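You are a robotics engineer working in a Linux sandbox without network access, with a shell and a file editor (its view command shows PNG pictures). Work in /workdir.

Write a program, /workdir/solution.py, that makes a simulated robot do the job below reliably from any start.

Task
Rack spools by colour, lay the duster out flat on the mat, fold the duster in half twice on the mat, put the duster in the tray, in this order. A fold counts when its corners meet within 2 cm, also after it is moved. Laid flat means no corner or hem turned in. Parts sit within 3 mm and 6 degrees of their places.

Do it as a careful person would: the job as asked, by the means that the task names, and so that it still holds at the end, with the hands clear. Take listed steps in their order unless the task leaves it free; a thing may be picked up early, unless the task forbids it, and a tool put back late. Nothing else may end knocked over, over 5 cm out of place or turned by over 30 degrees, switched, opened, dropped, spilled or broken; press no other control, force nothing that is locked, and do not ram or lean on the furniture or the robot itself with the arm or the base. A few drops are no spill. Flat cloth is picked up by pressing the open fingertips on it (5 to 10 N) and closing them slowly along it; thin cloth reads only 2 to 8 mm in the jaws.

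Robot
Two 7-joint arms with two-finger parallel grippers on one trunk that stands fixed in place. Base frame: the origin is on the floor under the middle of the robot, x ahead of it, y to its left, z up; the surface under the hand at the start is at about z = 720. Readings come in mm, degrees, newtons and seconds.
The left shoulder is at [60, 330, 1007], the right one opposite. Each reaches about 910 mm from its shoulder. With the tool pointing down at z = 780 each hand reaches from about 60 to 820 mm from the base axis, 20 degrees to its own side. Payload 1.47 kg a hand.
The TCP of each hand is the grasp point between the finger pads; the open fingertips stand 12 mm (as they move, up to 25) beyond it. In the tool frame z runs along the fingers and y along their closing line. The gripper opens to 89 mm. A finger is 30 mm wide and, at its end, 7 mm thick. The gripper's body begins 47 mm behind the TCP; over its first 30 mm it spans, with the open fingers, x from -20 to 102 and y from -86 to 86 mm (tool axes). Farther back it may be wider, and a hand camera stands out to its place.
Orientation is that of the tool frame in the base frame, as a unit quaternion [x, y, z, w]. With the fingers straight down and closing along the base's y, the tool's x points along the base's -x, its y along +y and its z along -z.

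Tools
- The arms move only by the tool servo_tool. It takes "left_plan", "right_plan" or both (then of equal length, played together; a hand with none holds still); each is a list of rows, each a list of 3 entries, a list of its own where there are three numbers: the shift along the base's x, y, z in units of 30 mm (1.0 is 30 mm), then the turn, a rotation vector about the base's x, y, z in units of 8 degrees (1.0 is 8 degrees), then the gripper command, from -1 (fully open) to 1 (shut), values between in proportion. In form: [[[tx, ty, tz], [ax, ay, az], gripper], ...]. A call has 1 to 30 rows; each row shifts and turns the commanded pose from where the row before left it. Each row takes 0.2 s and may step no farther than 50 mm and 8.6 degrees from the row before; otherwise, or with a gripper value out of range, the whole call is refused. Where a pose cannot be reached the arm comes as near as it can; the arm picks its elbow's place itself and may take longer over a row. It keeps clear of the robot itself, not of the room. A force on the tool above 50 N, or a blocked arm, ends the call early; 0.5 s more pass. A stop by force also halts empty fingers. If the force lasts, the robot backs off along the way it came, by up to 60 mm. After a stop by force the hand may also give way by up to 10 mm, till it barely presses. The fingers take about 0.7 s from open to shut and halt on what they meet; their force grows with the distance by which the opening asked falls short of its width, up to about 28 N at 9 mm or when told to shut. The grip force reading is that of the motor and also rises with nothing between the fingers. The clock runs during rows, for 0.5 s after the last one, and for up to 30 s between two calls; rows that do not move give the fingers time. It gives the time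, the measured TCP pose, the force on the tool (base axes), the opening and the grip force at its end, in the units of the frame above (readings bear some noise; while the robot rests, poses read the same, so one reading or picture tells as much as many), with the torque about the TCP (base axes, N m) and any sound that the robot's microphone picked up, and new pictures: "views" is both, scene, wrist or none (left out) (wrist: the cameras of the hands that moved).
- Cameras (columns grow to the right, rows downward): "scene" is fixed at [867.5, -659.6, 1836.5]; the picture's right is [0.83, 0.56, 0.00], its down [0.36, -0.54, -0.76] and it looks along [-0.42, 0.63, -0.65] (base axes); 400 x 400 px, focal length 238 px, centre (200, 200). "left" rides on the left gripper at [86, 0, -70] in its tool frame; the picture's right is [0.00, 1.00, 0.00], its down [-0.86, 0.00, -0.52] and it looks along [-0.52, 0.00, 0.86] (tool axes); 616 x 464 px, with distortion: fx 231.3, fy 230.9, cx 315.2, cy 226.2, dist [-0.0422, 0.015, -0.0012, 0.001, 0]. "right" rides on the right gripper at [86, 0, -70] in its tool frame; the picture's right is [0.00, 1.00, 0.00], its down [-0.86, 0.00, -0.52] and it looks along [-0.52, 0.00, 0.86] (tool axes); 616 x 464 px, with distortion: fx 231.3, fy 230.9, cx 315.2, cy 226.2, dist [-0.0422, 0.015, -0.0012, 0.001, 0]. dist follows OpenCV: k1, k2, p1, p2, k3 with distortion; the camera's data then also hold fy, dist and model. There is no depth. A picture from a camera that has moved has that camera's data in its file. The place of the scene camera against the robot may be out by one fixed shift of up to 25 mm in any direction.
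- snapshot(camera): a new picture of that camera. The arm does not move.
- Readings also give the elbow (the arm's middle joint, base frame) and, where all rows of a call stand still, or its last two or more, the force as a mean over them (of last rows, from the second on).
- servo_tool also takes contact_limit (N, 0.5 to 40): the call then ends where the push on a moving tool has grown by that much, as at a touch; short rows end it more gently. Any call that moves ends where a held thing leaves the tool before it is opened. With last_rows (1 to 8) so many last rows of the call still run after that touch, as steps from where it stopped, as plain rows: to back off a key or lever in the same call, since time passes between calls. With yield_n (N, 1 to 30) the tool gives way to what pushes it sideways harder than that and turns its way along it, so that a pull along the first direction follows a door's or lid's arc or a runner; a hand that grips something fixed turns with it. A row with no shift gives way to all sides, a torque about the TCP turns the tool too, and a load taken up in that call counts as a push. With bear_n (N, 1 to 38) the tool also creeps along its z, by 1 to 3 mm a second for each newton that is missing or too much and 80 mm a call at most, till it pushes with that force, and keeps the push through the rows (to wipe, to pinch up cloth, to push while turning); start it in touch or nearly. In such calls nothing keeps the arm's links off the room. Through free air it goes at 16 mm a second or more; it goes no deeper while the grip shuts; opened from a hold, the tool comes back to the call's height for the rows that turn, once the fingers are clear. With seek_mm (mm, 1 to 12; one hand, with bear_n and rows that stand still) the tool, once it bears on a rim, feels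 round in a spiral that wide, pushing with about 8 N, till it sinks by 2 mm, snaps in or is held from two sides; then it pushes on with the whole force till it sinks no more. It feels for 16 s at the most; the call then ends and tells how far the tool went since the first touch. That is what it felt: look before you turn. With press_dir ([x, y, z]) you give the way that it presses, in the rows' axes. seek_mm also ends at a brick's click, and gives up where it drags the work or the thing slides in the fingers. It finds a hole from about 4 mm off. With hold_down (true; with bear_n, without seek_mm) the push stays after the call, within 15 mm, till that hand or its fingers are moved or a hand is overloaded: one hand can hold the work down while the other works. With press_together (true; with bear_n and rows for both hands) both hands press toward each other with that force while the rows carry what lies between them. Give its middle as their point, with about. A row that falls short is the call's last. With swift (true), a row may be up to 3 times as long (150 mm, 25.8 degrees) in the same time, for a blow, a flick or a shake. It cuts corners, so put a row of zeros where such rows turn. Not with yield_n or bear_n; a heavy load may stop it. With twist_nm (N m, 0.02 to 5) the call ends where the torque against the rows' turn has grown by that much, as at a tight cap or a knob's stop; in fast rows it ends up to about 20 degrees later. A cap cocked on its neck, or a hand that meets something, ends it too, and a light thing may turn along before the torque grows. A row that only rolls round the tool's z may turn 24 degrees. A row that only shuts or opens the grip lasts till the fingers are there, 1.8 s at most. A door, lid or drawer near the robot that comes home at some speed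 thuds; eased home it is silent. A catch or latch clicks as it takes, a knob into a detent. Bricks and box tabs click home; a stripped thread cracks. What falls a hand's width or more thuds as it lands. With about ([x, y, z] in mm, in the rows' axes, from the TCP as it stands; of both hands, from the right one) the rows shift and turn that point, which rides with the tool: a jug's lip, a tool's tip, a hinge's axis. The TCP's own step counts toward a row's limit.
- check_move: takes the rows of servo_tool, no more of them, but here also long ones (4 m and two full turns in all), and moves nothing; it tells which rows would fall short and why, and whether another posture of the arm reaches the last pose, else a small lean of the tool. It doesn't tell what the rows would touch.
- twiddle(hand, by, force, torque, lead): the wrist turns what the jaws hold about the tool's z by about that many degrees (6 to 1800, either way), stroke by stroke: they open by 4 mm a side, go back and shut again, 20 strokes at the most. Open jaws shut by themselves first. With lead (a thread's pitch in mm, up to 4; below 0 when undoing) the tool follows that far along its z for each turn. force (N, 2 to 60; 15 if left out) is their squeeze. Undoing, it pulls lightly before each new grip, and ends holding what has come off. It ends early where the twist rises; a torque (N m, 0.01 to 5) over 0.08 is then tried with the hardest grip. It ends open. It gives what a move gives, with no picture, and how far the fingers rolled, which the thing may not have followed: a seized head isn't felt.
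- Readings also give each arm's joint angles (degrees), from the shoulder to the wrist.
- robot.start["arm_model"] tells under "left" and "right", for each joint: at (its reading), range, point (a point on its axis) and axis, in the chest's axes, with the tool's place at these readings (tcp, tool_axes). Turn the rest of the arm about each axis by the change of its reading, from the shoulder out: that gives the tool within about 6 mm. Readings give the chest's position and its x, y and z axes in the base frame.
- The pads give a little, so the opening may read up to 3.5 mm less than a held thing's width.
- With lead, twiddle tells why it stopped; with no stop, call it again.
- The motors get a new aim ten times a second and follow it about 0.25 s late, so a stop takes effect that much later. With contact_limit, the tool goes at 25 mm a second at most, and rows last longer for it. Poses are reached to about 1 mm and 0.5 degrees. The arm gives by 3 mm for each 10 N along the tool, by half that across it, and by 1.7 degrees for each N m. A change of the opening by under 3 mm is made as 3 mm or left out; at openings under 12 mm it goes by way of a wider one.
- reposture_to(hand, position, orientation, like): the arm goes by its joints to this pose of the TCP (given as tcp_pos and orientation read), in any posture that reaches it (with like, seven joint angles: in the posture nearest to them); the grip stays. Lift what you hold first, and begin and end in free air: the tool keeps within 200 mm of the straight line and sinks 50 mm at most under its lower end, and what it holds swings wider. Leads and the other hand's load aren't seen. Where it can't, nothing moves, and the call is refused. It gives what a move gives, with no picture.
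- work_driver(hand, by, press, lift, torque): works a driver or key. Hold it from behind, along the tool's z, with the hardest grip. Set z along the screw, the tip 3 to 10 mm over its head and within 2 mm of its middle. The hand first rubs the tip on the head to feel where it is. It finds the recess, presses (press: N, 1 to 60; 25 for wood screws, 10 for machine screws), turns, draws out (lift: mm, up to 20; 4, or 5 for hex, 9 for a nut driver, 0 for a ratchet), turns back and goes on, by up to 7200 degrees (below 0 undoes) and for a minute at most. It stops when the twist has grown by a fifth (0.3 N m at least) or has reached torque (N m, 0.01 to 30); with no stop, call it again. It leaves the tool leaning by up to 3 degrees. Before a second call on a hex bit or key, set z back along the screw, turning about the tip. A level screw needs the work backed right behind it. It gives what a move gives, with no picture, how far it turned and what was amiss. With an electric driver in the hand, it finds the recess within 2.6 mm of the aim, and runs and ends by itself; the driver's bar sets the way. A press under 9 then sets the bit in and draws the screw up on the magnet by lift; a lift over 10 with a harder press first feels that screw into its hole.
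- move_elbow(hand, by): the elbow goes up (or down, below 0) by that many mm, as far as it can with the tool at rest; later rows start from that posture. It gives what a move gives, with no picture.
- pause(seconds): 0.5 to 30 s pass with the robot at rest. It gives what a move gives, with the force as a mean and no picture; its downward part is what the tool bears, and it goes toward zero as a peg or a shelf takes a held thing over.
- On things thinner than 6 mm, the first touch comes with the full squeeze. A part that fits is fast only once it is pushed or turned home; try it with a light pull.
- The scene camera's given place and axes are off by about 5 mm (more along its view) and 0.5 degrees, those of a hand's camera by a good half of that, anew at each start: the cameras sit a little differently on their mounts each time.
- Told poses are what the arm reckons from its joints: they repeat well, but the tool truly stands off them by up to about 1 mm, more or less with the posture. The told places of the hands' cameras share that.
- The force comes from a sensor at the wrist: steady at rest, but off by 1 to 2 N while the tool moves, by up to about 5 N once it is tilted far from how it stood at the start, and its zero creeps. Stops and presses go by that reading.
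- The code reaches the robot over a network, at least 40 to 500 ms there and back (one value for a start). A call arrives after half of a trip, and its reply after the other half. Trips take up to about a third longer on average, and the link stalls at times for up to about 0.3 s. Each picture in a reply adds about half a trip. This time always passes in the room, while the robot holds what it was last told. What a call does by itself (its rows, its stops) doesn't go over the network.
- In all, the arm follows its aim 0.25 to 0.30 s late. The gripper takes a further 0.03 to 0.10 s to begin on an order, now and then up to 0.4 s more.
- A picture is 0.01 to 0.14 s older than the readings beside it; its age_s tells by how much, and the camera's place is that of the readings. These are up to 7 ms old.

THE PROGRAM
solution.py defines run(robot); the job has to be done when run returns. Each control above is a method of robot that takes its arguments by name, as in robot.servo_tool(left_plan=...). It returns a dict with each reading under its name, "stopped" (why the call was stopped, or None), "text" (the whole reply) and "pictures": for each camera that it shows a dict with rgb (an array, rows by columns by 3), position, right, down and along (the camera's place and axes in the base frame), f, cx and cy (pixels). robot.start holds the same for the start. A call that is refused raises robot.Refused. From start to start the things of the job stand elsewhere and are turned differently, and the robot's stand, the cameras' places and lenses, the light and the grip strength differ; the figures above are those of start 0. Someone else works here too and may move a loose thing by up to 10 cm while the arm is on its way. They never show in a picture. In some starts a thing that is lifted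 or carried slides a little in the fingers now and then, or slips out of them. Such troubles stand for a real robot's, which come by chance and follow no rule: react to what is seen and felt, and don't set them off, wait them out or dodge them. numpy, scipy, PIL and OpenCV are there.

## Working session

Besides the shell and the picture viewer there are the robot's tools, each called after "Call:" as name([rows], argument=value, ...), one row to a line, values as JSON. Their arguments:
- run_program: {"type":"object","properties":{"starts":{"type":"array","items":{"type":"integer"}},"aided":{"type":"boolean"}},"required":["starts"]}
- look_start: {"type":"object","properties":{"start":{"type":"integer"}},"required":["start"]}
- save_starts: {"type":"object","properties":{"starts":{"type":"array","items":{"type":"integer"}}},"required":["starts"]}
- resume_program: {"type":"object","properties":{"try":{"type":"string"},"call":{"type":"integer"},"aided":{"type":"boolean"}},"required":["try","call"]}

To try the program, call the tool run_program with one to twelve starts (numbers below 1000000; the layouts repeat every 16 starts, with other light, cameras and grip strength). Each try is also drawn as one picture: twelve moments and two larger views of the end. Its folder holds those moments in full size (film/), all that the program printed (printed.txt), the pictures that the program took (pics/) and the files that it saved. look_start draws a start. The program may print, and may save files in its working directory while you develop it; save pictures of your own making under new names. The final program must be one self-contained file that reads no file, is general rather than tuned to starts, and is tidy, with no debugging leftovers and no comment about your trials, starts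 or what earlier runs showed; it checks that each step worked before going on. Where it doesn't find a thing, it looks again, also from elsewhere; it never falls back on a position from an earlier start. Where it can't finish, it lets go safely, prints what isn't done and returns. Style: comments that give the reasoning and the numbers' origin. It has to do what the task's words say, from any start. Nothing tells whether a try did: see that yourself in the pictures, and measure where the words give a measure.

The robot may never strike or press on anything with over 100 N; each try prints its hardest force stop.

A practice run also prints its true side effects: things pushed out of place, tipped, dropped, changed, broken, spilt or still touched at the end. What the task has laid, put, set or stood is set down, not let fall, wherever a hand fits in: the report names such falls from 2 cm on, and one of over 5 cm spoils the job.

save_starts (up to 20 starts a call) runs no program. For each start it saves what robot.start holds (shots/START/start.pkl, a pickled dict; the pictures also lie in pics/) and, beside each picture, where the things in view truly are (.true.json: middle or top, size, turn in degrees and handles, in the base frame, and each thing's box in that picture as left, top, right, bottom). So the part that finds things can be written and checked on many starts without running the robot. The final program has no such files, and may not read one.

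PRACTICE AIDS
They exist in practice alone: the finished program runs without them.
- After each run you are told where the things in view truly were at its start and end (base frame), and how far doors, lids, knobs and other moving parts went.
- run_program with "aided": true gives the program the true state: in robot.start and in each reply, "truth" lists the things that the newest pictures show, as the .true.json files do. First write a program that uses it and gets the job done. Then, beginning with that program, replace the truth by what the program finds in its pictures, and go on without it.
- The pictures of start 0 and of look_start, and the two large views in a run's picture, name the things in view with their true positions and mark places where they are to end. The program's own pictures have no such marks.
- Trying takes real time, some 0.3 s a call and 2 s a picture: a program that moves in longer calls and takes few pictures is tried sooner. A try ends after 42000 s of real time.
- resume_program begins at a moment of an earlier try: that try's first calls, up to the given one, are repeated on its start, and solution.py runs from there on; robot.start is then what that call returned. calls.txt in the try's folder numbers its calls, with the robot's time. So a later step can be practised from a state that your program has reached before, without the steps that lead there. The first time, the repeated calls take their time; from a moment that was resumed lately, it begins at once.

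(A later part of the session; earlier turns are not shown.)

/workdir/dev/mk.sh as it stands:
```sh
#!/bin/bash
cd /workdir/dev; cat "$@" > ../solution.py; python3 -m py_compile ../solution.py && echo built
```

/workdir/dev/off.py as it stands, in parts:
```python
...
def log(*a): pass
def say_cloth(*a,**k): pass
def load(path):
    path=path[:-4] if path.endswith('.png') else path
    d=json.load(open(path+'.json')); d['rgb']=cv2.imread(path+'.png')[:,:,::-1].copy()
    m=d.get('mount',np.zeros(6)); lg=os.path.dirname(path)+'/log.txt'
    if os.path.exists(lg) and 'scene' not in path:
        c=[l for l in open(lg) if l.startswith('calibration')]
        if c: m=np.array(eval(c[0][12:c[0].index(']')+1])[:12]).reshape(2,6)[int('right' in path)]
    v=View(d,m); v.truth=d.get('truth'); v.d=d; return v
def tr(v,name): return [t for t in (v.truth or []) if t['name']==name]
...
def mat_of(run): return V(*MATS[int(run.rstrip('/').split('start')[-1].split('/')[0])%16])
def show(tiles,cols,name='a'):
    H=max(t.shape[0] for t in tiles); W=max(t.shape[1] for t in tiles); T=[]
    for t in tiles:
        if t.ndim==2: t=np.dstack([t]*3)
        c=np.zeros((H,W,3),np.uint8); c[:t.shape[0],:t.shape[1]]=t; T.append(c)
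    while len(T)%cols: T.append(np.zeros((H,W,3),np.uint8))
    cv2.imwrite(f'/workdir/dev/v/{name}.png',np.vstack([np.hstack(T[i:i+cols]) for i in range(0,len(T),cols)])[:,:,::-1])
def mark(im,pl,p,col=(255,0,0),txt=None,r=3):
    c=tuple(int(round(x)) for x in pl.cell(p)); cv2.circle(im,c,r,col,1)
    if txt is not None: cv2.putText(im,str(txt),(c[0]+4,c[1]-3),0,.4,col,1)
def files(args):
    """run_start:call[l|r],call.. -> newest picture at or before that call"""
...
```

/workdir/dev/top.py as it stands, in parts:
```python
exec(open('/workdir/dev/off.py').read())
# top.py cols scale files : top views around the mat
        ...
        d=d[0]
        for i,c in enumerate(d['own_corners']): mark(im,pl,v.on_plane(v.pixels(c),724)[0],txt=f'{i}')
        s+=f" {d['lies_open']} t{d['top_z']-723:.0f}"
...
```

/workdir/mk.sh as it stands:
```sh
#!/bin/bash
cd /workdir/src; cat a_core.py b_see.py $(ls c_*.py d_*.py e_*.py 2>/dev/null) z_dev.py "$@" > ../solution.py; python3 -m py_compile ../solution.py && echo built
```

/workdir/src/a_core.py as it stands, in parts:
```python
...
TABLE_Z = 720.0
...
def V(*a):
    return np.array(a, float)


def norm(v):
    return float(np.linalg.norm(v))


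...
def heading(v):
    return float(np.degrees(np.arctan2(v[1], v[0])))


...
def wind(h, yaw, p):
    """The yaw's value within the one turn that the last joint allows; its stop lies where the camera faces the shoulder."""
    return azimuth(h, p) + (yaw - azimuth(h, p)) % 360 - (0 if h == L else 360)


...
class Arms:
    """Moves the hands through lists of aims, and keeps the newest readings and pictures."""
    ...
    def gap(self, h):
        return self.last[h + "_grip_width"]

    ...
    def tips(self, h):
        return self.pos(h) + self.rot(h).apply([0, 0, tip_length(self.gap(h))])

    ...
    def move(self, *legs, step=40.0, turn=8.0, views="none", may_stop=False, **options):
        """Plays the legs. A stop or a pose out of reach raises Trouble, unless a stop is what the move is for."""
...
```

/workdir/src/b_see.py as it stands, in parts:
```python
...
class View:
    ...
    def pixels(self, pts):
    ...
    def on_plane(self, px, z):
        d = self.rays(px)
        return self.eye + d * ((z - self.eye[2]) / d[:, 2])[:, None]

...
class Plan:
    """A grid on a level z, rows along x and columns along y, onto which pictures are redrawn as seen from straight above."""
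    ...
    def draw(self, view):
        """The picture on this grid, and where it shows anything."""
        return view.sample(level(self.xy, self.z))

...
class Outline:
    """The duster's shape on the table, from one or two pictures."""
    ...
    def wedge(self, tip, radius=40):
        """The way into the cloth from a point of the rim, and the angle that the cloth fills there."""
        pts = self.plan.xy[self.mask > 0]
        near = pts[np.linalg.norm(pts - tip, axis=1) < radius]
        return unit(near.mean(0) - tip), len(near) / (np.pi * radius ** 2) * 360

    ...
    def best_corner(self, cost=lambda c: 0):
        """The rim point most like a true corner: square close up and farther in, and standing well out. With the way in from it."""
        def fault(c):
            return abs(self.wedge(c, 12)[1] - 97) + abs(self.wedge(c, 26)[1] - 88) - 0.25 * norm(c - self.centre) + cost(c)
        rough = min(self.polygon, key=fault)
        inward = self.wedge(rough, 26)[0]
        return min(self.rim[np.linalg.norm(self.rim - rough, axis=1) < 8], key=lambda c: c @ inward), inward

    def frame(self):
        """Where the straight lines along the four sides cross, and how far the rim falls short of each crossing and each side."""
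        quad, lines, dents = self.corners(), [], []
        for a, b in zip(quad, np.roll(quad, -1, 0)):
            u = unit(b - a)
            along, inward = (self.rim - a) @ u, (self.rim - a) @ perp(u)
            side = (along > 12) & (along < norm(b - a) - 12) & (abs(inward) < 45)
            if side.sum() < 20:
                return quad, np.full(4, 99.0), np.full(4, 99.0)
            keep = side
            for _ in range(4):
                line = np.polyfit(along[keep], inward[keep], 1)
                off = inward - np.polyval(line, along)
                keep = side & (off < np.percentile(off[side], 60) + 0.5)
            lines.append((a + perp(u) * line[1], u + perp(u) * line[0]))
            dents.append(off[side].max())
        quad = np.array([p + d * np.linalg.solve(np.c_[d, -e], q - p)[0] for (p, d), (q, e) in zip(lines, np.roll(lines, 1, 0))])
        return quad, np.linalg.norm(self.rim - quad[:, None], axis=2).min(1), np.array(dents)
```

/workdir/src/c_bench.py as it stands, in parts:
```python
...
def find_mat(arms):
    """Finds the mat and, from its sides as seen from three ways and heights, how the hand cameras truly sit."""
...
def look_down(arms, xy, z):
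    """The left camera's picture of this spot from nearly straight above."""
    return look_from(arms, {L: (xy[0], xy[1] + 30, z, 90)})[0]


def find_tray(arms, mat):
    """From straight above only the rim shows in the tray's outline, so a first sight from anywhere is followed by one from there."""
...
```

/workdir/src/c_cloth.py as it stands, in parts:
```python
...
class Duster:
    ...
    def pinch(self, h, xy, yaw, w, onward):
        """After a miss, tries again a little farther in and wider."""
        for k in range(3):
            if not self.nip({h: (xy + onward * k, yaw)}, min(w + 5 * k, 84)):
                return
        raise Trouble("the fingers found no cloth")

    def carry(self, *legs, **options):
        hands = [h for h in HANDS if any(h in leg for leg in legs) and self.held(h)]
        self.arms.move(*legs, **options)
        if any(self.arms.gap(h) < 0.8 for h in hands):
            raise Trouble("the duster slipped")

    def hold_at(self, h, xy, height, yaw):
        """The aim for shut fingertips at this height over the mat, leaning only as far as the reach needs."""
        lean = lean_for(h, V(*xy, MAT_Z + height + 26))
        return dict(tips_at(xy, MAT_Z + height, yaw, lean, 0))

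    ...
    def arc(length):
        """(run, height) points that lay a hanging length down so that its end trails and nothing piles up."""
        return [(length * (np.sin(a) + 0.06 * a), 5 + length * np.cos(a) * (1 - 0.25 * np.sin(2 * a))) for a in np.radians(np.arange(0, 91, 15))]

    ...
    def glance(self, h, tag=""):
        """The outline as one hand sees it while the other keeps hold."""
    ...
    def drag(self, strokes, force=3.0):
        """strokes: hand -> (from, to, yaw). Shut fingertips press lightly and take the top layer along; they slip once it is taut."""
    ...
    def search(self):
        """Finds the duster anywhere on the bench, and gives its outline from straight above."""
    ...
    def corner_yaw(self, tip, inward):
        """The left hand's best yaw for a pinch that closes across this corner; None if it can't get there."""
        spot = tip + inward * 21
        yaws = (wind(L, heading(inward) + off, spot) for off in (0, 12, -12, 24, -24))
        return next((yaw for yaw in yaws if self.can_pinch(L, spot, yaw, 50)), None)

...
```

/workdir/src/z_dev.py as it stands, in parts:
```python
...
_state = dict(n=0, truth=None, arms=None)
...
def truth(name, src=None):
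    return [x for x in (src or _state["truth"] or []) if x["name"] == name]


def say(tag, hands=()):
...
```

```bash
cd /workdir; grep -v "^calib" runs/067_start10/log.txt | cut -c1-200; python3 - <<'E'
import cv2,glob,numpy as np
T=[]
for n in (2,3,4,5,6,7,8,9):
    f=sorted(glob.glob(f'runs/067_start10/p*_scene.png'))[n-2]
    im=cv2.imread(f); T.append(cv2.resize(im[120:260,120:280],None,fx=2.6,fy=2.6,interpolation=cv2.INTER_CUBIC))
U=[cv2.resize(cv2.imread(f),(416,313)) for f in sorted(glob.glob('runs/067_start10/p*_left.png'))[4:8]]
cv2.imwrite('dev/v/a.png',np.vstack([np.hstack(T[:4]),np.hstack(T[4:]),np.hstack(U)]))
E
```

```text
[1 t=105] tray [729.4 202.7   0. ]
[2 t=106] arc 0 260 open 0.15 top 1025 [[451,32,1025],[439,8,751],[455,-248,744],[474,-180,957]]
[3 t=108] arc 70 221 open 0.2 top 986 [[523,32,986],[498,3,724],[496,-248,724],[544,-183,919]]
[4 t=110] arc 136 178 open 0.4 top 942 [[593,33,942],[497,4,724],[497,-250,724],[608,-187,878]]
[5 t=112] arc 192 140 open 0.58 top 905 [[654,32,905],[498,4,724],[496,-251,724],[662,-191,842]]
[6 t=114] arc 237 105 open 0.69 top 866 [[700,32,866],[505,2,724],[515,-263,724],[705,-193,810]]
[7 t=116] arc 266 63 open 0.79 top 823 [[733,31,823],[506,1,724],[519,-265,724],[732,-197,771]]
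[8 t=117] arc 279 5 open 0.83 top 763 [[747,34,761],[506,1,724],[520,-266,724],[740,-199,724]]
[9 t=119] down open 0.83 top 751 [[747,34,749],[506,1,724],[520,-266,724],[745,-201,723]]
[10 t=120] bear | l [740, 27, 750] y227 l10,-4 F[-1.3, 0.9, 4.4] g2.0 | r [734, -173, 751] y-296 l0,1 F[0.5, -0.4, 2.5] g2.0
[11 t=124] unpinch | l [740, 27, 744] y227 l10,-4 F[0.7, 0.1, 2.8] g52.0 | r [734, -173, 747] y-296 l0,1 F[-0.9, 0.1, 3.3] g49.6
[13 t=131] LOOK  area 66.4 open 0.84 top 746 [[750,31,746],[506,1,724],[520,-266,724],[768,-203,724]]
```

View /workdir/dev/v/a.png

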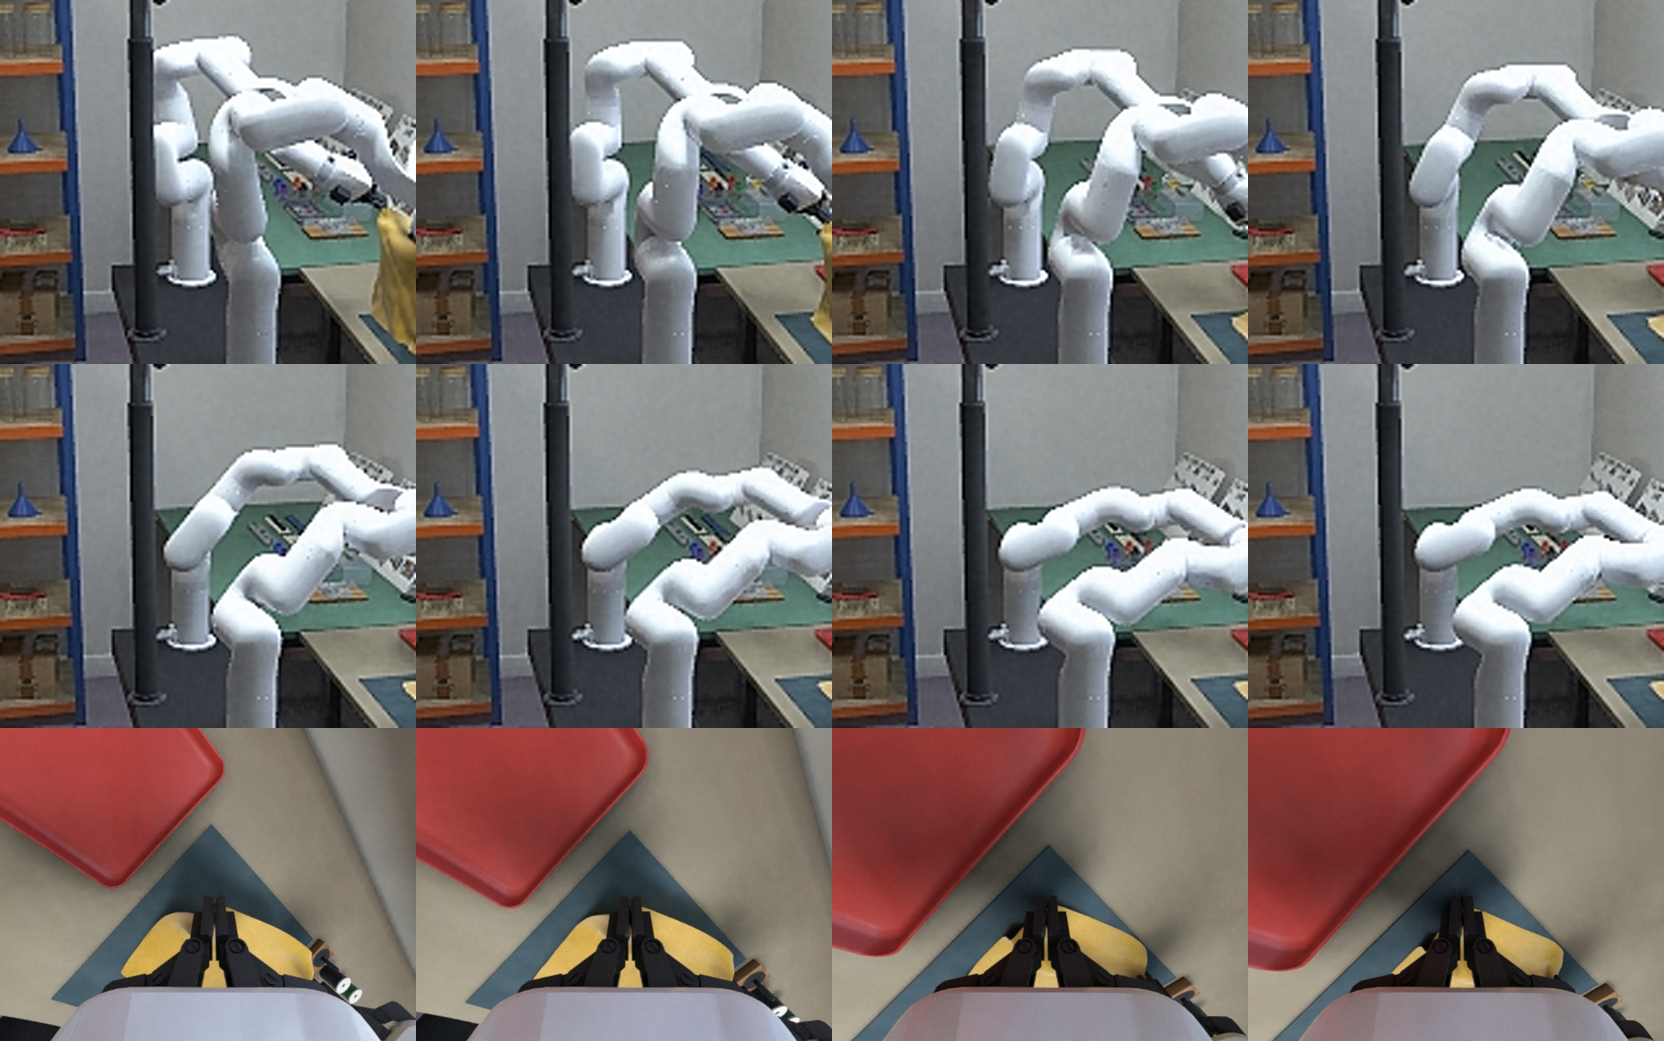

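```bash
cd /workdir; cat > dev/first.py <<'E'
exec(open('/workdir/dev/off.py').read())
import re
# first.py RUN starts : the found picture with the chosen corner, and the trail after it
T=[]
for s in sys.argv[2:]:
    d=f'/workdir/runs/{sys.argv[1]}_start{s}'; L_=open(d+'/log.txt').read()
    n,x,y=re.search(r'\[(\d+) t=\d+\] corner \[ *(-?\d+)\. +(-?\d+)\.',L_).groups()
    m=re.search(r'\[(\d+) t=\d+\] tip',L_).group(1)
    for f,half,sc in ((files([f'{sys.argv[1]}s{s}:{n}l'])[0],(110,140),0.85),(files([f'{sys.argv[1]}s{s}:{m}r'])[0],(130,230),1.0)):
        v=load(f); t=tr(v,'duster')[0]; pl=Plan(V(*t['centre'][:2]),half,723,sc); im=pl.draw(v)[0]
        for i,c in enumerate(t['own_corners']): mark(im,pl,v.on_plane(v.pixels(c),723)[0],txt=f'{i}')
        if half[0]==110: mark(im,pl,V(float(x),float(y)),(0,0,255),r=7)
        cv2.putText(im,s,(3,im.shape[0]-6),0,.5,(255,255,255),1); T.append(im[:258])
show([np.hstack(T[i:i+2]) for i in range(0,len(T),2)],2)
E
python3 dev/first.py 066 1 2 3 8 13 11 9 7 0 5
```

```text
(no output)
```

View /workdir/dev/v/a.png

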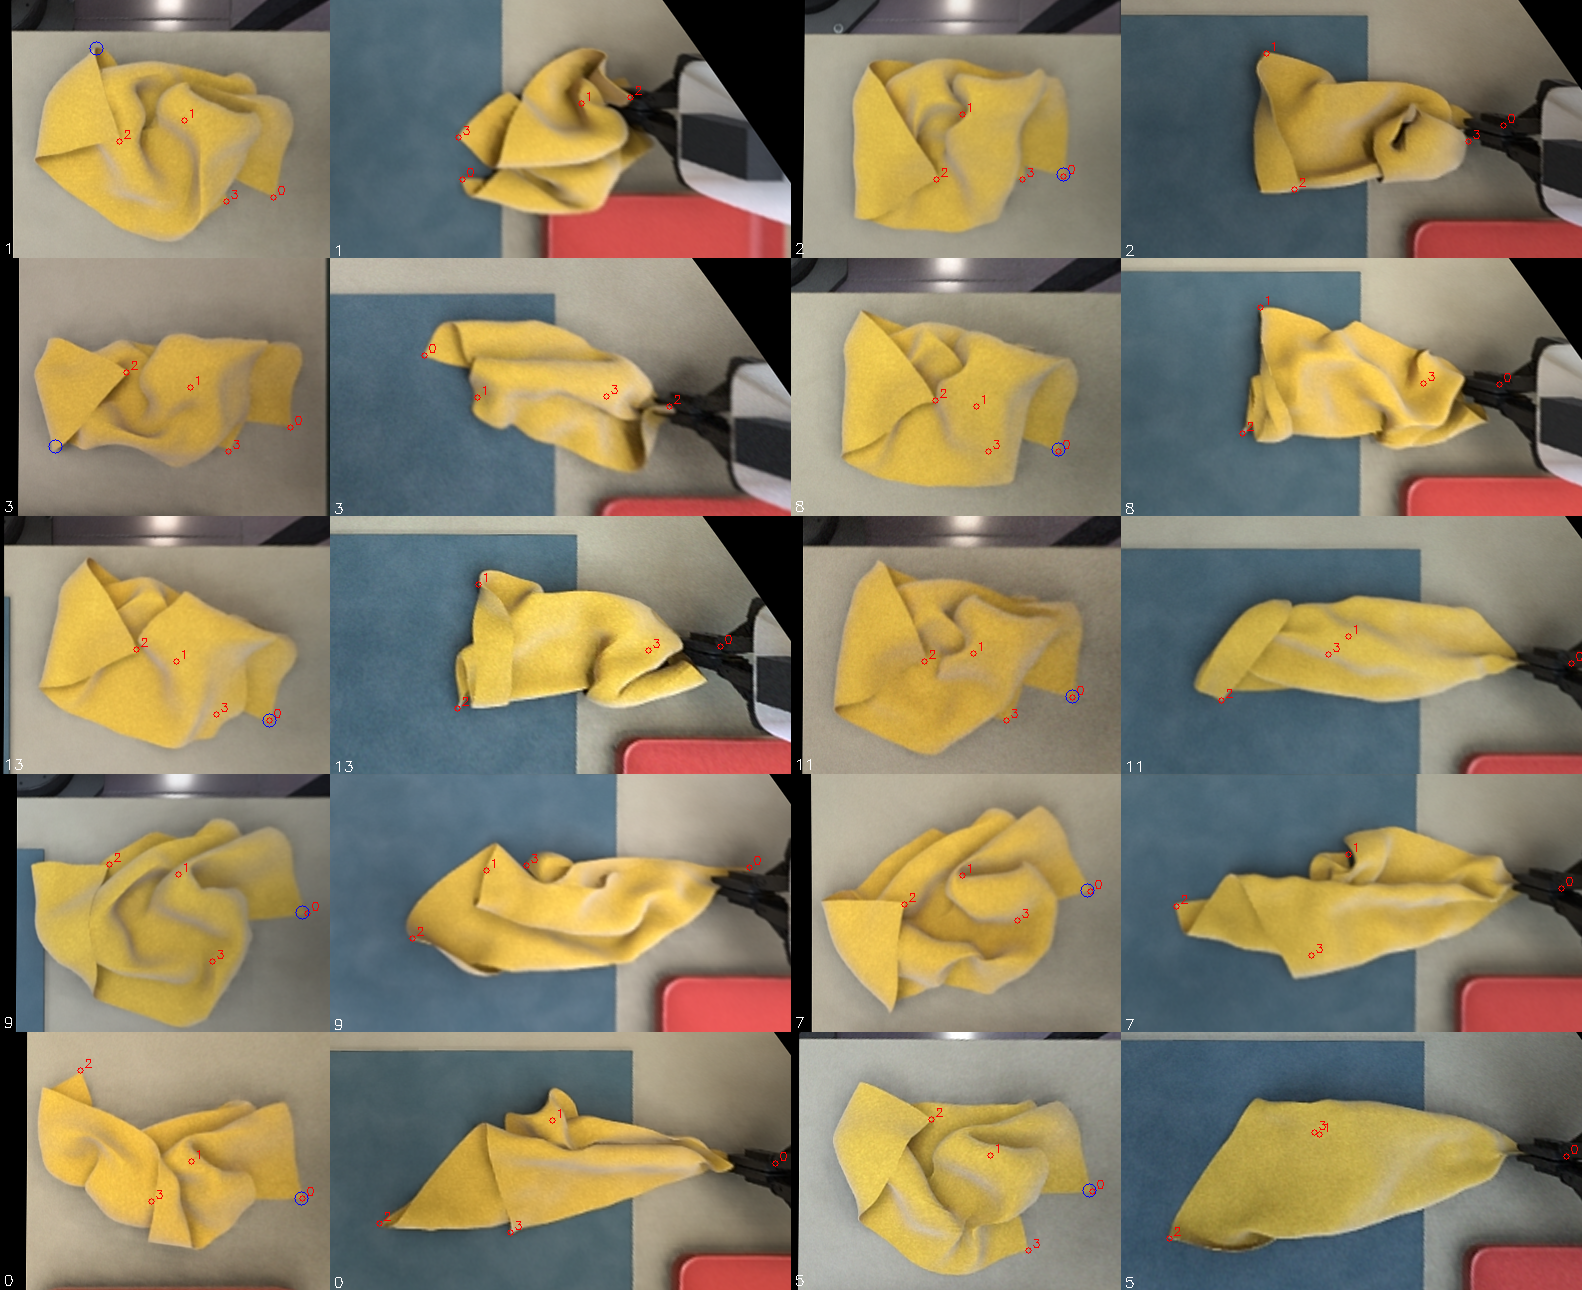

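```bash
cd /workdir; cat > dev/t9.py <<'E'
exec(open('/workdir/dev/off.py').read())
import re
for d in sorted(glob.glob('/workdir/runs/06[56]_start*')):
    L_=open(d+'/log.txt').read(); r=d.split('/')[-1].replace('_start','s')
    n=re.search(r'\[(\d+) t=\d+\] corner',L_).group(1)
    v=load(files([f'{r}:{n}l'])[0]); o=Outline([v],mat_of(d),722); C=np.array(tr(v,'duster')[0]['own_corners'])
    rows=[]
    for c in o.polygon:
        w=[o.wedge(c,k)[1] for k in (6,12,26)]
        rows.append((abs(w[1]-97)+abs(w[2]-88)-0.25*norm(c-o.centre),w,np.linalg.norm(C[:,:2]-c,axis=1)))
    rows.sort(key=lambda r:r[0])
    print(r,' | '.join(f"{f:.0f} {np.round(w).astype(int)} {'C%d'%e.argmin() if e.min()<9 else '--'}" for f,w,e in rows[:4]))
E
python3 dev/t9.py
```

```text
065s0 -20 [124 101  91] C2 | -10 [127 109  95] C0 | 21 [127 117 121] -- | 27 [153 130 110] --
065s10 -13 [121 105  93] C0 | 35 [108 117 127] -- | 71 [156 143 133] -- | 78 [159 148 139] --
065s13 -14 [127 106  93] C0 | 3 [140 111 103] -- | 48 [102 110 142] -- | 69 [162 151 132] --
065s2 -14 [118 103  93] C0 | 12 [ 92  77 104] -- | 23 [137 120 113] -- | 34 [121 105 138] --
065s3 -17 [108  92  92] -- | -11 [131 107  95] C0 | 30 [137 119 114] C3 | 32 [159 131 112] --
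065s6 -21 [118 101  91] C0 | -1 [124 109 103] -- | 19 [ 92  69 105] -- | 43 [146 131 122] --
066s0 -15 [127 106  93] C0 | -12 [127 106  94] C2 | 19 [143 124 107] -- | 31 [140 124 123] --
066s1 3 [124 111 101] -- | 14 [156 125 101] C0 | 44 [143 128 127] -- | 59 [134 116 147] C3
066s10 -12 [121 105  94] C0 | 46 [127 125 130] -- | 58 [153 134 129] -- | 60 [146 136 133] --
066s11 14 [156 125 103] C0 | 35 [140 121 117] C3 | 53 [146 137 127] -- | 53 [159 135 127] --
066s13 -8 [134 110  94] C0 | -2 [131 107 101] -- | 53 [ 95 112 144] -- | 66 [156 148 132] --
066s2 -15 [118 102  93] C0 | 12 [ 92  77 104] -- | 29 [143 123 116] -- | 41 [146 117 134] --
066s3 -19 [118  98  94] -- | -15 [121 103  94] C0 | 32 [150 134 113] -- | 34 [162 132 113] --
066s4 -15 [121 104  93] C0 | 11 [143 119 103] -- | 43 [140 131 125] -- | 55 [153 134 131] --
066s5 -21 [124 102  91] C0 | 14 [140 120 106] -- | 29 [150 124 112] C3 | 51 [ 89 108 148] --
066s7 -13 [127 107  93] C0 | 14 [137 112 113] -- | 15 [137 121 108] -- | 41 [118  88 140] --
066s8 3 [140 115  99] C0 | 13 [ 86 101 122] -- | 20 [140 122 109] -- | 28 [134 120 114] --
066s9 -21 [115 102  92] C0 | 43 [172 146 110] -- | 62 [162 143 132] -- | 63 [159 150 121] --
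```

```bash
cd /workdir; python3 - <<'E'
p='src/b_see.py'; s=open(p).read()
old=s[s.index('        def fault(c):\n            return abs(self.wedge(c, 12)'):s.index('    def frame(self):')]
new='''        def fault(c):
            return abs(self.wedge(c, 12)[1] - 100) + abs(self.wedge(c, 26)[1] - 90) - 0.25 * norm(c - self.centre) + cost(c)
        tip = min(map(self.sharpen, self.polygon), key=fault)
        return tip, self.wedge(tip, 26)[0]

    def sharpen(self, rough):
        """The very tip of the bend near this point of the rim."""
        inward = self.wedge(rough, 26)[0]
        return min(self.rim[np.linalg.norm(self.rim - rough, axis=1) < 10], key=lambda c: c @ inward)

'''
s=s.replace(old,new); open(p,'w').write(s)
E
sed -i 's/for c in o.polygon:/for c in map(o.sharpen,o.polygon):/; s/w\[1\]-97/w[1]-100/; s/w\[2\]-88/w[2]-90/; s/rows\[:4\]/rows[:2]/' dev/t9.py; python3 dev/t9.py
cat > src/r4.py <<'E'


def run(robot):
    arms = Arms(robot)
    _state["arms"] = arms
    mat = find_mat(arms)
    self = Duster(arms, mat)
    mat = self.mat
    self.tray = find_tray(arms, mat)
    o = self.search()
    tip, inward = o.best_corner(lambda c: 500 * (self.corner_yaw(c, o.wedge(c, 26)[0]) is None))
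    spot, yaw = tip + inward * 21, self.corner_yaw(tip, inward)
    self.pinch(L, spot, yaw, 40, inward * 6)
    start = mat + V(-70, -60)
    self.carry({L: self.hold_at(L, spot, 50, yaw), "step": 20}, {L: self.hold_at(L, spot * 0.6 + mat * 0.4, 300, yaw)}, {L: self.hold_at(L, start, 430, 270)})
    def tell(tag):
        arms.move({L: {}, "rows": 8}, views="scene")
        d = truth("duster")[0]
        say(f"* {tag} {[int(arms.tips(L)[2] - c[2]) for c in d['own_corners']]} g{arms.gap(L)}")
    tell("hang")
    arms.move(*[{L: dict(d=V(0, 0, s))} for s in (140, -140) * 3], step=149, swift=True); tell("vert")
    arms.move(*[{L: dict(d=V(s, 0, 0))} for s in (70, -140, 140, -140, 140, -140, 70)], step=149, swift=True); tell("fast")
    arms.move(*[{L: dict(d=V(s, 0, 0))} for s in (80, -80, -80, 80, 80, -80, -80, 80, 80, -80, -80, 80)], step=149, swift=True); tell("slow")
    self.carry(*[{L: self.hold_at(L, start + V(0, run - 40), height, 270)} for run, height in self.arc(350)], step=30)
    self.glance(R, "* trail")
E
./mk.sh r4.py
```

```text
065s0 -25 [124 101  91] C2 | -15 [127 109  95] C0
065s10 -18 [121 105  93] C0 | 30 [108 117 127] --
065s13 -19 [127 106  93] C0 | -12 [115 103 101] --
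065s2 -19 [118 103  93] C0 | 13 [ 92  77 104] --
065s3 -16 [108  92  92] -- | -16 [131 107  95] C0
065s6 -26 [118 101  91] C0 | -6 [124 109 103] --
066s0 -20 [127 106  93] C0 | -17 [127 106  94] C2
066s1 -17 [131 107  92] C0 | -2 [124 111 101] --
066s10 -17 [121 105  94] C0 | 41 [127 125 130] --
066s11 -6 [146 115  97] C0 | 30 [140 121 117] C3
066s13 -20 [127 105  92] C0 | -12 [115 103 100] --
066s2 -20 [118 102  93] C0 | 13 [ 92  77 104] --
066s3 -20 [118  98  94] -- | -20 [121 103  94] C0
066s4 -23 [121 103  92] C0 | -4 [127 112 101] --
066s5 -26 [124 102  91] C0 | 9 [134 115 106] C3
066s7 -18 [127 107  93] C0 | 9 [137 112 113] --
066s8 -14 [131 107  95] C0 | 4 [134 115 106] --
066s9 -26 [115 102  92] C0 | -6 [137 116  97] --
built
```

Call:
run_program(starts=[2,8,13,9,11,7], aided=true)

```text
start 2: the program crashed; ended at 49 s after 16 calls; force stops 0; side effects: duster is still touched; picture: runs/068_start2/film.png
truly, at the start (base frame, mm): spool middle [562.0, -565.0, 746.0], turned 124.0 degrees; spool middle [540.0, -404.0, 746.0], turned 77.0 degrees; spool middle [751.0, -514.0, 746.0], turned 25.0 degrees; spool middle [634.0, -402.0, 746.0], turned 117.0 degrees; spool middle [551.0, -484.0, 746.0], turned 31.0 degrees; spool middle [758.0, -404.0, 746.0], turned -158.0 degrees; duster middle [507.0, 302.0, 739.0], its own corners [[547.0, 394.0, 721.0], [494.0, 308.0, 721.0], [549.0, 285.0, 727.0], [549.0, 359.0, 721.0]], 28% lying open; mat top [650.0, -75.0, 723.0], turned -90.0 degrees; duster tray top [780.0, 250.0, 724.0], turned -90.0 degrees
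truly, at the end (base frame, mm): spool middle [562.0, -565.0, 746.0], turned 124.0 degrees; spool middle [540.0, -404.0, 746.0], turned 77.0 degrees; spool middle [751.0, -514.0, 746.0], turned 25.0 degrees; spool middle [634.0, -402.0, 746.0], turned 117.0 degrees; spool middle [551.0, -484.0, 746.0], turned 31.0 degrees; spool middle [758.0, -404.0, 746.0], turned -158.0 degrees; duster middle [572.0, -165.0, 1103.0], its own corners [[568.0, -128.0, 1238.0], [480.0, -154.0, 1011.0], [653.0, -139.0, 960.0], [579.0, -125.0, 1213.0]], 14% lying open; mat top [650.0, -75.0, 723.0], turned -90.0 degrees; duster tray top [780.0, 250.0, 724.0], turned -90.0 degrees; spool rack middle [655.0, -305.0, 749.0], turned -90.0 degrees
Traceback (most recent call last):
  File "solution.py", line 1387, in run
    arms.move(*[{L: dict(d=V(0, 0, s))} for s in (140, -140) * 3], step=149, swift=True); tell("vert")
    ~~~~~~~~~^^^^^^^^^^^^^^^^^^^^^^^^^^^^^^^^^^^^^^^^^^^^^^^^^^^^^^^^^^^^^^^^^^^^^^^^^^^
  File "solution.py", line 180, in move
    raise Trouble(reply["stopped"] or "out of reach")
<run_path>.Trouble: out of reach

start 8: the program crashed; ended at 43 s after 17 calls; force stops 0; side effects: duster is still touched; picture: runs/068_start8/film.png
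truly, at the start (base frame, mm): spool middle [644.0, -417.0, 746.0], turned -157.0 degrees; spool middle [454.0, -283.0, 746.0], turned 86.0 degrees; spool middle [756.0, -411.0, 746.0], turned -52.0 degrees; spool middle [586.0, -322.0, 746.0], turned -12.0 degrees; spool middle [454.0, -362.0, 746.0], turned -89.0 degrees; spool middle [745.0, -305.0, 746.0], turned 12.0 degrees; duster middle [458.0, 367.0, 737.0], its own corners [[512.0, 455.0, 721.0], [474.0, 385.0, 721.0], [469.0, 346.0, 742.0], [512.0, 395.0, 721.0]], 29% lying open; mat top [600.0, 25.0, 723.0], turned -90.0 degrees; duster tray top [730.0, 350.0, 724.0], turned -90.0 degrees; spool rack middle [605.0, -205.0, 749.0], turned -90.0 degrees; tray middle [730.0, 350.0, 731.0], turned -90.0 degrees
truly, at the end (base frame, mm): spool middle [644.0, -417.0, 746.0], turned -157.0 degrees; spool middle [454.0, -283.0, 746.0], turned 86.0 degrees; spool middle [756.0, -411.0, 746.0], turned -52.0 degrees; spool middle [586.0, -322.0, 746.0], turned -12.0 degrees; spool middle [454.0, -362.0, 746.0], turned -89.0 degrees; spool middle [745.0, -305.0, 746.0], turned 12.0 degrees; duster middle [529.0, -68.0, 1030.0], its own corners [[524.0, -20.0, 1229.0], [512.0, -36.0, 957.0], [558.0, -111.0, 872.0], [529.0, -40.0, 967.0]], 14% lying open; mat top [600.0, 25.0, 723.0], turned -90.0 degrees; duster tray top [730.0, 350.0, 724.0], turned -90.0 degrees; spool rack middle [605.0, -205.0, 749.0], turned -90.0 degrees
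Traceback (most recent call last):
  File "solution.py", line 1387, in run
    arms.move(*[{L: dict(d=V(0, 0, s))} for s in (140, -140) * 3], step=149, swift=True); tell("vert")
    ~~~~~~~~~^^^^^^^^^^^^^^^^^^^^^^^^^^^^^^^^^^^^^^^^^^^^^^^^^^^^^^^^^^^^^^^^^^^^^^^^^^^
  File "solution.py", line 180, in move
    raise Trouble(reply["stopped"] or "out of reach")
<run_path>.Trouble: out of reach

start 13: the program crashed; ended at 49 s after 17 calls; force stops 0; side effects: duster is still touched; picture: runs/068_start13/film.png
truly, at the start (base frame, mm): spool middle [540.0, -363.0, 746.0], turned 7.0 degrees; spool middle [358.0, -316.0, 746.0], turned 118.0 degrees; spool middle [572.0, -438.0, 746.0], turned -66.0 degrees; spool middle [498.0, -274.0, 746.0], turned -142.0 degrees; spool middle [447.0, -437.0, 746.0], turned -47.0 degrees; spool middle [586.0, -250.0, 746.0], turned 7.0 degrees; duster middle [414.0, 389.0, 736.0], its own corners [[478.0, 479.0, 721.0], [427.0, 399.0, 721.0], [417.0, 363.0, 734.0], [473.0, 433.0, 721.0]], 29% lying open; mat top [550.0, 75.0, 723.0], turned -90.0 degrees; duster tray top [680.0, 400.0, 724.0], turned -90.0 degrees; spool rack middle [555.0, -155.0, 749.0], turned -90.0 degrees; tray middle [680.0, 400.0, 731.0], turned -90.0 degrees
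truly, at the end (base frame, mm): spool middle [540.0, -363.0, 746.0], turned 7.0 degrees; spool middle [358.0, -316.0, 746.0], turned 118.0 degrees; spool middle [572.0, -438.0, 746.0], turned -66.0 degrees; spool middle [498.0, -274.0, 746.0], turned -142.0 degrees; spool middle [447.0, -437.0, 746.0], turned -47.0 degrees; spool middle [586.0, -250.0, 746.0], turned 7.0 degrees; duster middle [480.0, -12.0, 1087.0], its own corners [[479.0, 38.0, 1200.0], [422.0, -73.0, 988.0], [484.0, 46.0, 926.0], [481.0, 22.0, 1184.0]], 13% lying open; mat top [550.0, 75.0, 723.0], turned -90.0 degrees; duster tray top [680.0, 400.0, 724.0], turned -90.0 degrees; spool rack middle [555.0, -155.0, 749.0], turned -90.0 degrees
Traceback (most recent call last):
  File "solution.py", line 1387, in run
    arms.move(*[{L: dict(d=V(0, 0, s))} for s in (140, -140) * 3], step=149, swift=True); tell("vert")
    ~~~~~~~~~^^^^^^^^^^^^^^^^^^^^^^^^^^^^^^^^^^^^^^^^^^^^^^^^^^^^^^^^^^^^^^^^^^^^^^^^^^^
  File "solution.py", line 180, in move
    raise Trouble(reply["stopped"] or "out of reach")
<run_path>.Trouble: out of reach

start 9: the program crashed; ended at 51 s after 17 calls; force stops 0; side effects: duster is still touched; picture: runs/068_start9/film.png
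truly, at the start (base frame, mm): spool middle [570.0, -417.0, 746.0], turned -19.0 degrees; spool middle [474.0, -346.0, 746.0], turned -55.0 degrees; spool middle [717.0, -467.0, 746.0], turned -45.0 degrees; spool middle [600.0, -326.0, 746.0], turned -2.0 degrees; spool middle [454.0, -445.0, 746.0], turned 10.0 degrees; spool middle [667.0, -346.0, 746.0], turned 19.0 degrees; duster middle [468.0, 258.0, 735.0], its own corners [[476.0, 380.0, 721.0], [443.0, 270.0, 721.0], [436.0, 210.0, 731.0], [517.0, 299.0, 721.0]], 33% lying open; mat top [600.0, -25.0, 723.0], turned -90.0 degrees; duster tray top [730.0, 300.0, 724.0], turned -90.0 degrees; blue shorts middle [604.0, -798.0, 740.0], its own corners (two of the hem, then the upper outer ends) [[666.0, -874.0, 751.0], [566.0, -805.0, 721.0], [669.0, -786.0, 722.0], [642.0, -893.0, 730.0]], the middle of its top edge [714.0, -854.0, 723.0], 25% lying open; tray middle [730.0, 300.0, 731.0], turned -90.0 degrees
truly, at the end (base frame, mm): spool middle [570.0, -417.0, 746.0], turned -19.0 degrees; spool middle [474.0, -346.0, 746.0], turned -55.0 degrees; spool middle [717.0, -467.0, 746.0], turned -45.0 degrees; spool middle [600.0, -326.0, 746.0], turned -2.0 degrees; spool middle [454.0, -445.0, 746.0], turned 10.0 degrees; spool middle [667.0, -346.0, 746.0], turned 19.0 degrees; duster middle [527.0, -124.0, 1060.0], its own corners [[528.0, -60.0, 1202.0], [537.0, -171.0, 990.0], [568.0, -164.0, 935.0], [458.0, -161.0, 1011.0]], 12% lying open; mat top [600.0, -25.0, 723.0], turned -90.0 degrees; duster tray top [730.0, 300.0, 724.0], turned -90.0 degrees; spool rack middle [605.0, -255.0, 749.0], turned -90.0 degrees
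Traceback (most recent call last):
  File "solution.py", line 1387, in run
    arms.move(*[{L: dict(d=V(0, 0, s))} for s in (140, -140) * 3], step=149, swift=True); tell("vert")
    ~~~~~~~~~^^^^^^^^^^^^^^^^^^^^^^^^^^^^^^^^^^^^^^^^^^^^^^^^^^^^^^^^^^^^^^^^^^^^^^^^^^^
  File "solution.py", line 180, in move
    raise Trouble(reply["stopped"] or "out of reach")
<run_path>.Trouble: out of reach

start 11: the program crashed; ended at 51 s after 16 calls; force stops 0; side effects: duster is still touched; picture: runs/068_start11/film.png
truly, at the start (base frame, mm): spool middle [610.0, -389.0, 746.0], turned -89.0 degrees; spool middle [414.0, -291.0, 746.0], turned -18.0 degrees; spool middle [787.0, -328.0, 746.0], turned 146.0 degrees; spool middle [569.0, -296.0, 746.0], turned -144.0 degrees; spool middle [489.0, -465.0, 746.0], turned -87.0 degrees; spool middle [681.0, -312.0, 746.0], turned 56.0 degrees; duster middle [410.0, 350.0, 736.0], its own corners [[454.0, 450.0, 721.0], [416.0, 365.0, 721.0], [423.0, 323.0, 723.0], [474.0, 393.0, 722.0]], 30% lying open; mat top [550.0, 25.0, 723.0], turned -90.0 degrees; duster tray top [680.0, 350.0, 724.0], turned -90.0 degrees; blue shorts middle [554.0, -748.0, 740.0], its own corners (two of the hem, then the upper outer ends) [[616.0, -824.0, 751.0], [516.0, -755.0, 721.0], [619.0, -736.0, 722.0], [592.0, -843.0, 730.0]], the middle of its top edge [664.0, -804.0, 723.0], 25% lying open; tray middle [680.0, 350.0, 731.0], turned -90.0 degrees
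truly, at the end (base frame, mm): spool middle [610.0, -389.0, 746.0], turned -89.0 degrees; spool middle [414.0, -291.0, 746.0], turned -18.0 degrees; spool middle [787.0, -328.0, 746.0], turned 146.0 degrees; spool middle [569.0, -296.0, 746.0], turned -144.0 degrees; spool middle [489.0, -465.0, 746.0], turned -87.0 degrees; spool middle [681.0, -312.0, 746.0], turned 56.0 degrees; duster middle [472.0, -68.0, 1037.0], its own corners [[477.0, -39.0, 1221.0], [512.0, 4.0, 987.0], [461.0, -143.0, 896.0], [475.0, -43.0, 963.0]], 15% lying open; mat top [550.0, 25.0, 723.0], turned -90.0 degrees; duster tray top [680.0, 350.0, 724.0], turned -90.0 degrees; spool rack middle [555.0, -205.0, 749.0], turned -90.0 degrees
Traceback (most recent call last):
  File "solution.py", line 1387, in run
    arms.move(*[{L: dict(d=V(0, 0, s))} for s in (140, -140) * 3], step=149, swift=True); tell("vert")
    ~~~~~~~~~^^^^^^^^^^^^^^^^^^^^^^^^^^^^^^^^^^^^^^^^^^^^^^^^^^^^^^^^^^^^^^^^^^^^^^^^^^^
  File "solution.py", line 180, in move
    raise Trouble(reply["stopped"] or "out of reach")
<run_path>.Trouble: out of reach

start 7: the program crashed; ended at 40 s after 16 calls; force stops 0; side effects: duster is still touched; picture: runs/068_start7/film.png
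truly, at the start (base frame, mm): spool middle [483.0, -452.0, 746.0], turned 108.0 degrees; spool middle [353.0, -293.0, 746.0], turned 57.0 degrees; spool middle [713.0, -294.0, 746.0], turned 6.0 degrees; spool middle [509.0, -341.0, 746.0], turned 80.0 degrees; spool middle [339.0, -384.0, 746.0], turned -34.0 degrees; spool middle [633.0, -335.0, 746.0], turned -97.0 degrees; duster middle [392.0, 336.0, 736.0], its own corners [[381.0, 451.0, 721.0], [368.0, 342.0, 721.0], [392.0, 291.0, 771.0], [406.0, 389.0, 721.0]], 31% lying open; mat top [500.0, 25.0, 723.0], turned -90.0 degrees; duster tray top [630.0, 350.0, 724.0], turned -90.0 degrees; spool rack middle [505.0, -205.0, 749.0], turned -90.0 degrees; tray middle [630.0, 350.0, 731.0], turned -90.0 degrees
truly, at the end (base frame, mm): spool middle [483.0, -452.0, 746.0], turned 108.0 degrees; spool middle [353.0, -293.0, 746.0], turned 57.0 degrees; spool middle [713.0, -294.0, 746.0], turned 6.0 degrees; spool middle [509.0, -341.0, 746.0], turned 80.0 degrees; spool middle [339.0, -384.0, 746.0], turned -34.0 degrees; spool middle [633.0, -335.0, 746.0], turned -97.0 degrees; duster middle [424.0, -69.0, 1042.0], its own corners [[427.0, -12.0, 1220.0], [439.0, -12.0, 987.0], [412.0, -107.0, 857.0], [414.0, -20.0, 981.0]], 10% lying open; mat top [500.0, 25.0, 723.0], turned -90.0 degrees; duster tray top [630.0, 350.0, 724.0], turned -90.0 degrees; spool rack middle [505.0, -205.0, 749.0], turned -90.0 degrees
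Traceback (most recent call last):
  File "solution.py", line 1387, in run
    arms.move(*[{L: dict(d=V(0, 0, s))} for s in (140, -140) * 3], step=149, swift=True); tell("vert")
    ~~~~~~~~~^^^^^^^^^^^^^^^^^^^^^^^^^^^^^^^^^^^^^^^^^^^^^^^^^^^^^^^^^^^^^^^^^^^^^^^^^^^
  File "solution.py", line 180, in move
    raise Trouble(reply["stopped"] or "out of reach")
<run_path>.Trouble: out of reach
```

```bash
cd /workdir; for s in 2 8 13 9 11 7; do echo == $s; grep "\*\|!" runs/068_start$s/log.txt | cut -c1-140; done
```

```text
== 2
[15 t=46] * hang [-23, 204, 253, 1] g2.9
   ! 16 left hand out of reach, approached as far as the arm can: row 1 (row 1: the arm is stretched; short by 82.0 mm and 0.0 degrees)
== 8
[16 t=40] * hang [-28, 242, 328, 233] g2.0
   ! 17 left hand out of reach, approached as far as the arm can: row 1 (row 1: the arm is stretched; short by 93.0 mm and 0.0 degrees)
== 13
[16 t=46] * hang [3, 214, 278, 20] g1.9
   ! 17 left hand out of reach, approached as far as the arm can: row 1 (row 1: the arm is stretched; short by 85.0 mm and 0.0 degrees)
== 9
[16 t=49] * hang [1, 214, 270, 194] g2.5
   ! 17 left hand out of reach, approached as far as the arm can: row 1 (row 1: the arm is stretched; short by 90.0 mm and 0.0 degrees)
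== 11
[15 t=48] * hang [-23, 209, 302, 233] g2.3
   ! 16 left hand out of reach, approached as far as the arm can: row 1 (row 1: the arm is stretched; short by 93.0 mm and 0.0 degrees)
== 7
[15 t=37] * hang [-10, 220, 353, 226] g2.0
   ! 16 left hand out of reach, approached as far as the arm can: row 1 (row 1: the arm is stretched; short by 82.0 mm and 0.0 degrees)
```

```bash
cd /workdir; python3 - <<'E'
p='src/r4.py'; s=open(p).read()
s=s.replace('''    spot, yaw = tip + inward * 21''','''    self.drag({L: (tip + inward * 14, tip - inward * 45, wind(L, heading(inward), tip))})
    o = Outline([look_down(arms, tip, 930)], mat, TABLE_Z + 2)
    say_cloth("* drawn")
    tip = o.sharpen(o.rim[np.argmax(o.rim @ -inward)])
    inward = o.wedge(tip, 26)[0]
    spot, yaw = tip + inward * 21''')
s=s.replace("start = mat + V(-70, -60)","start = V(450, mat[1] + 20)").replace("self.hold_at(L, start, 430, 270)","self.hold_at(L, start, 540, 270)")
s=s.replace("for s in (140, -140) * 3]","for s in (-140, 140) * 3 + (-110,)]").replace("start + V(0, run - 40)","mat + V(-70, run - 100)")
open(p,'w').write(s)
E
./mk.sh r4.py
```

```text
built
```

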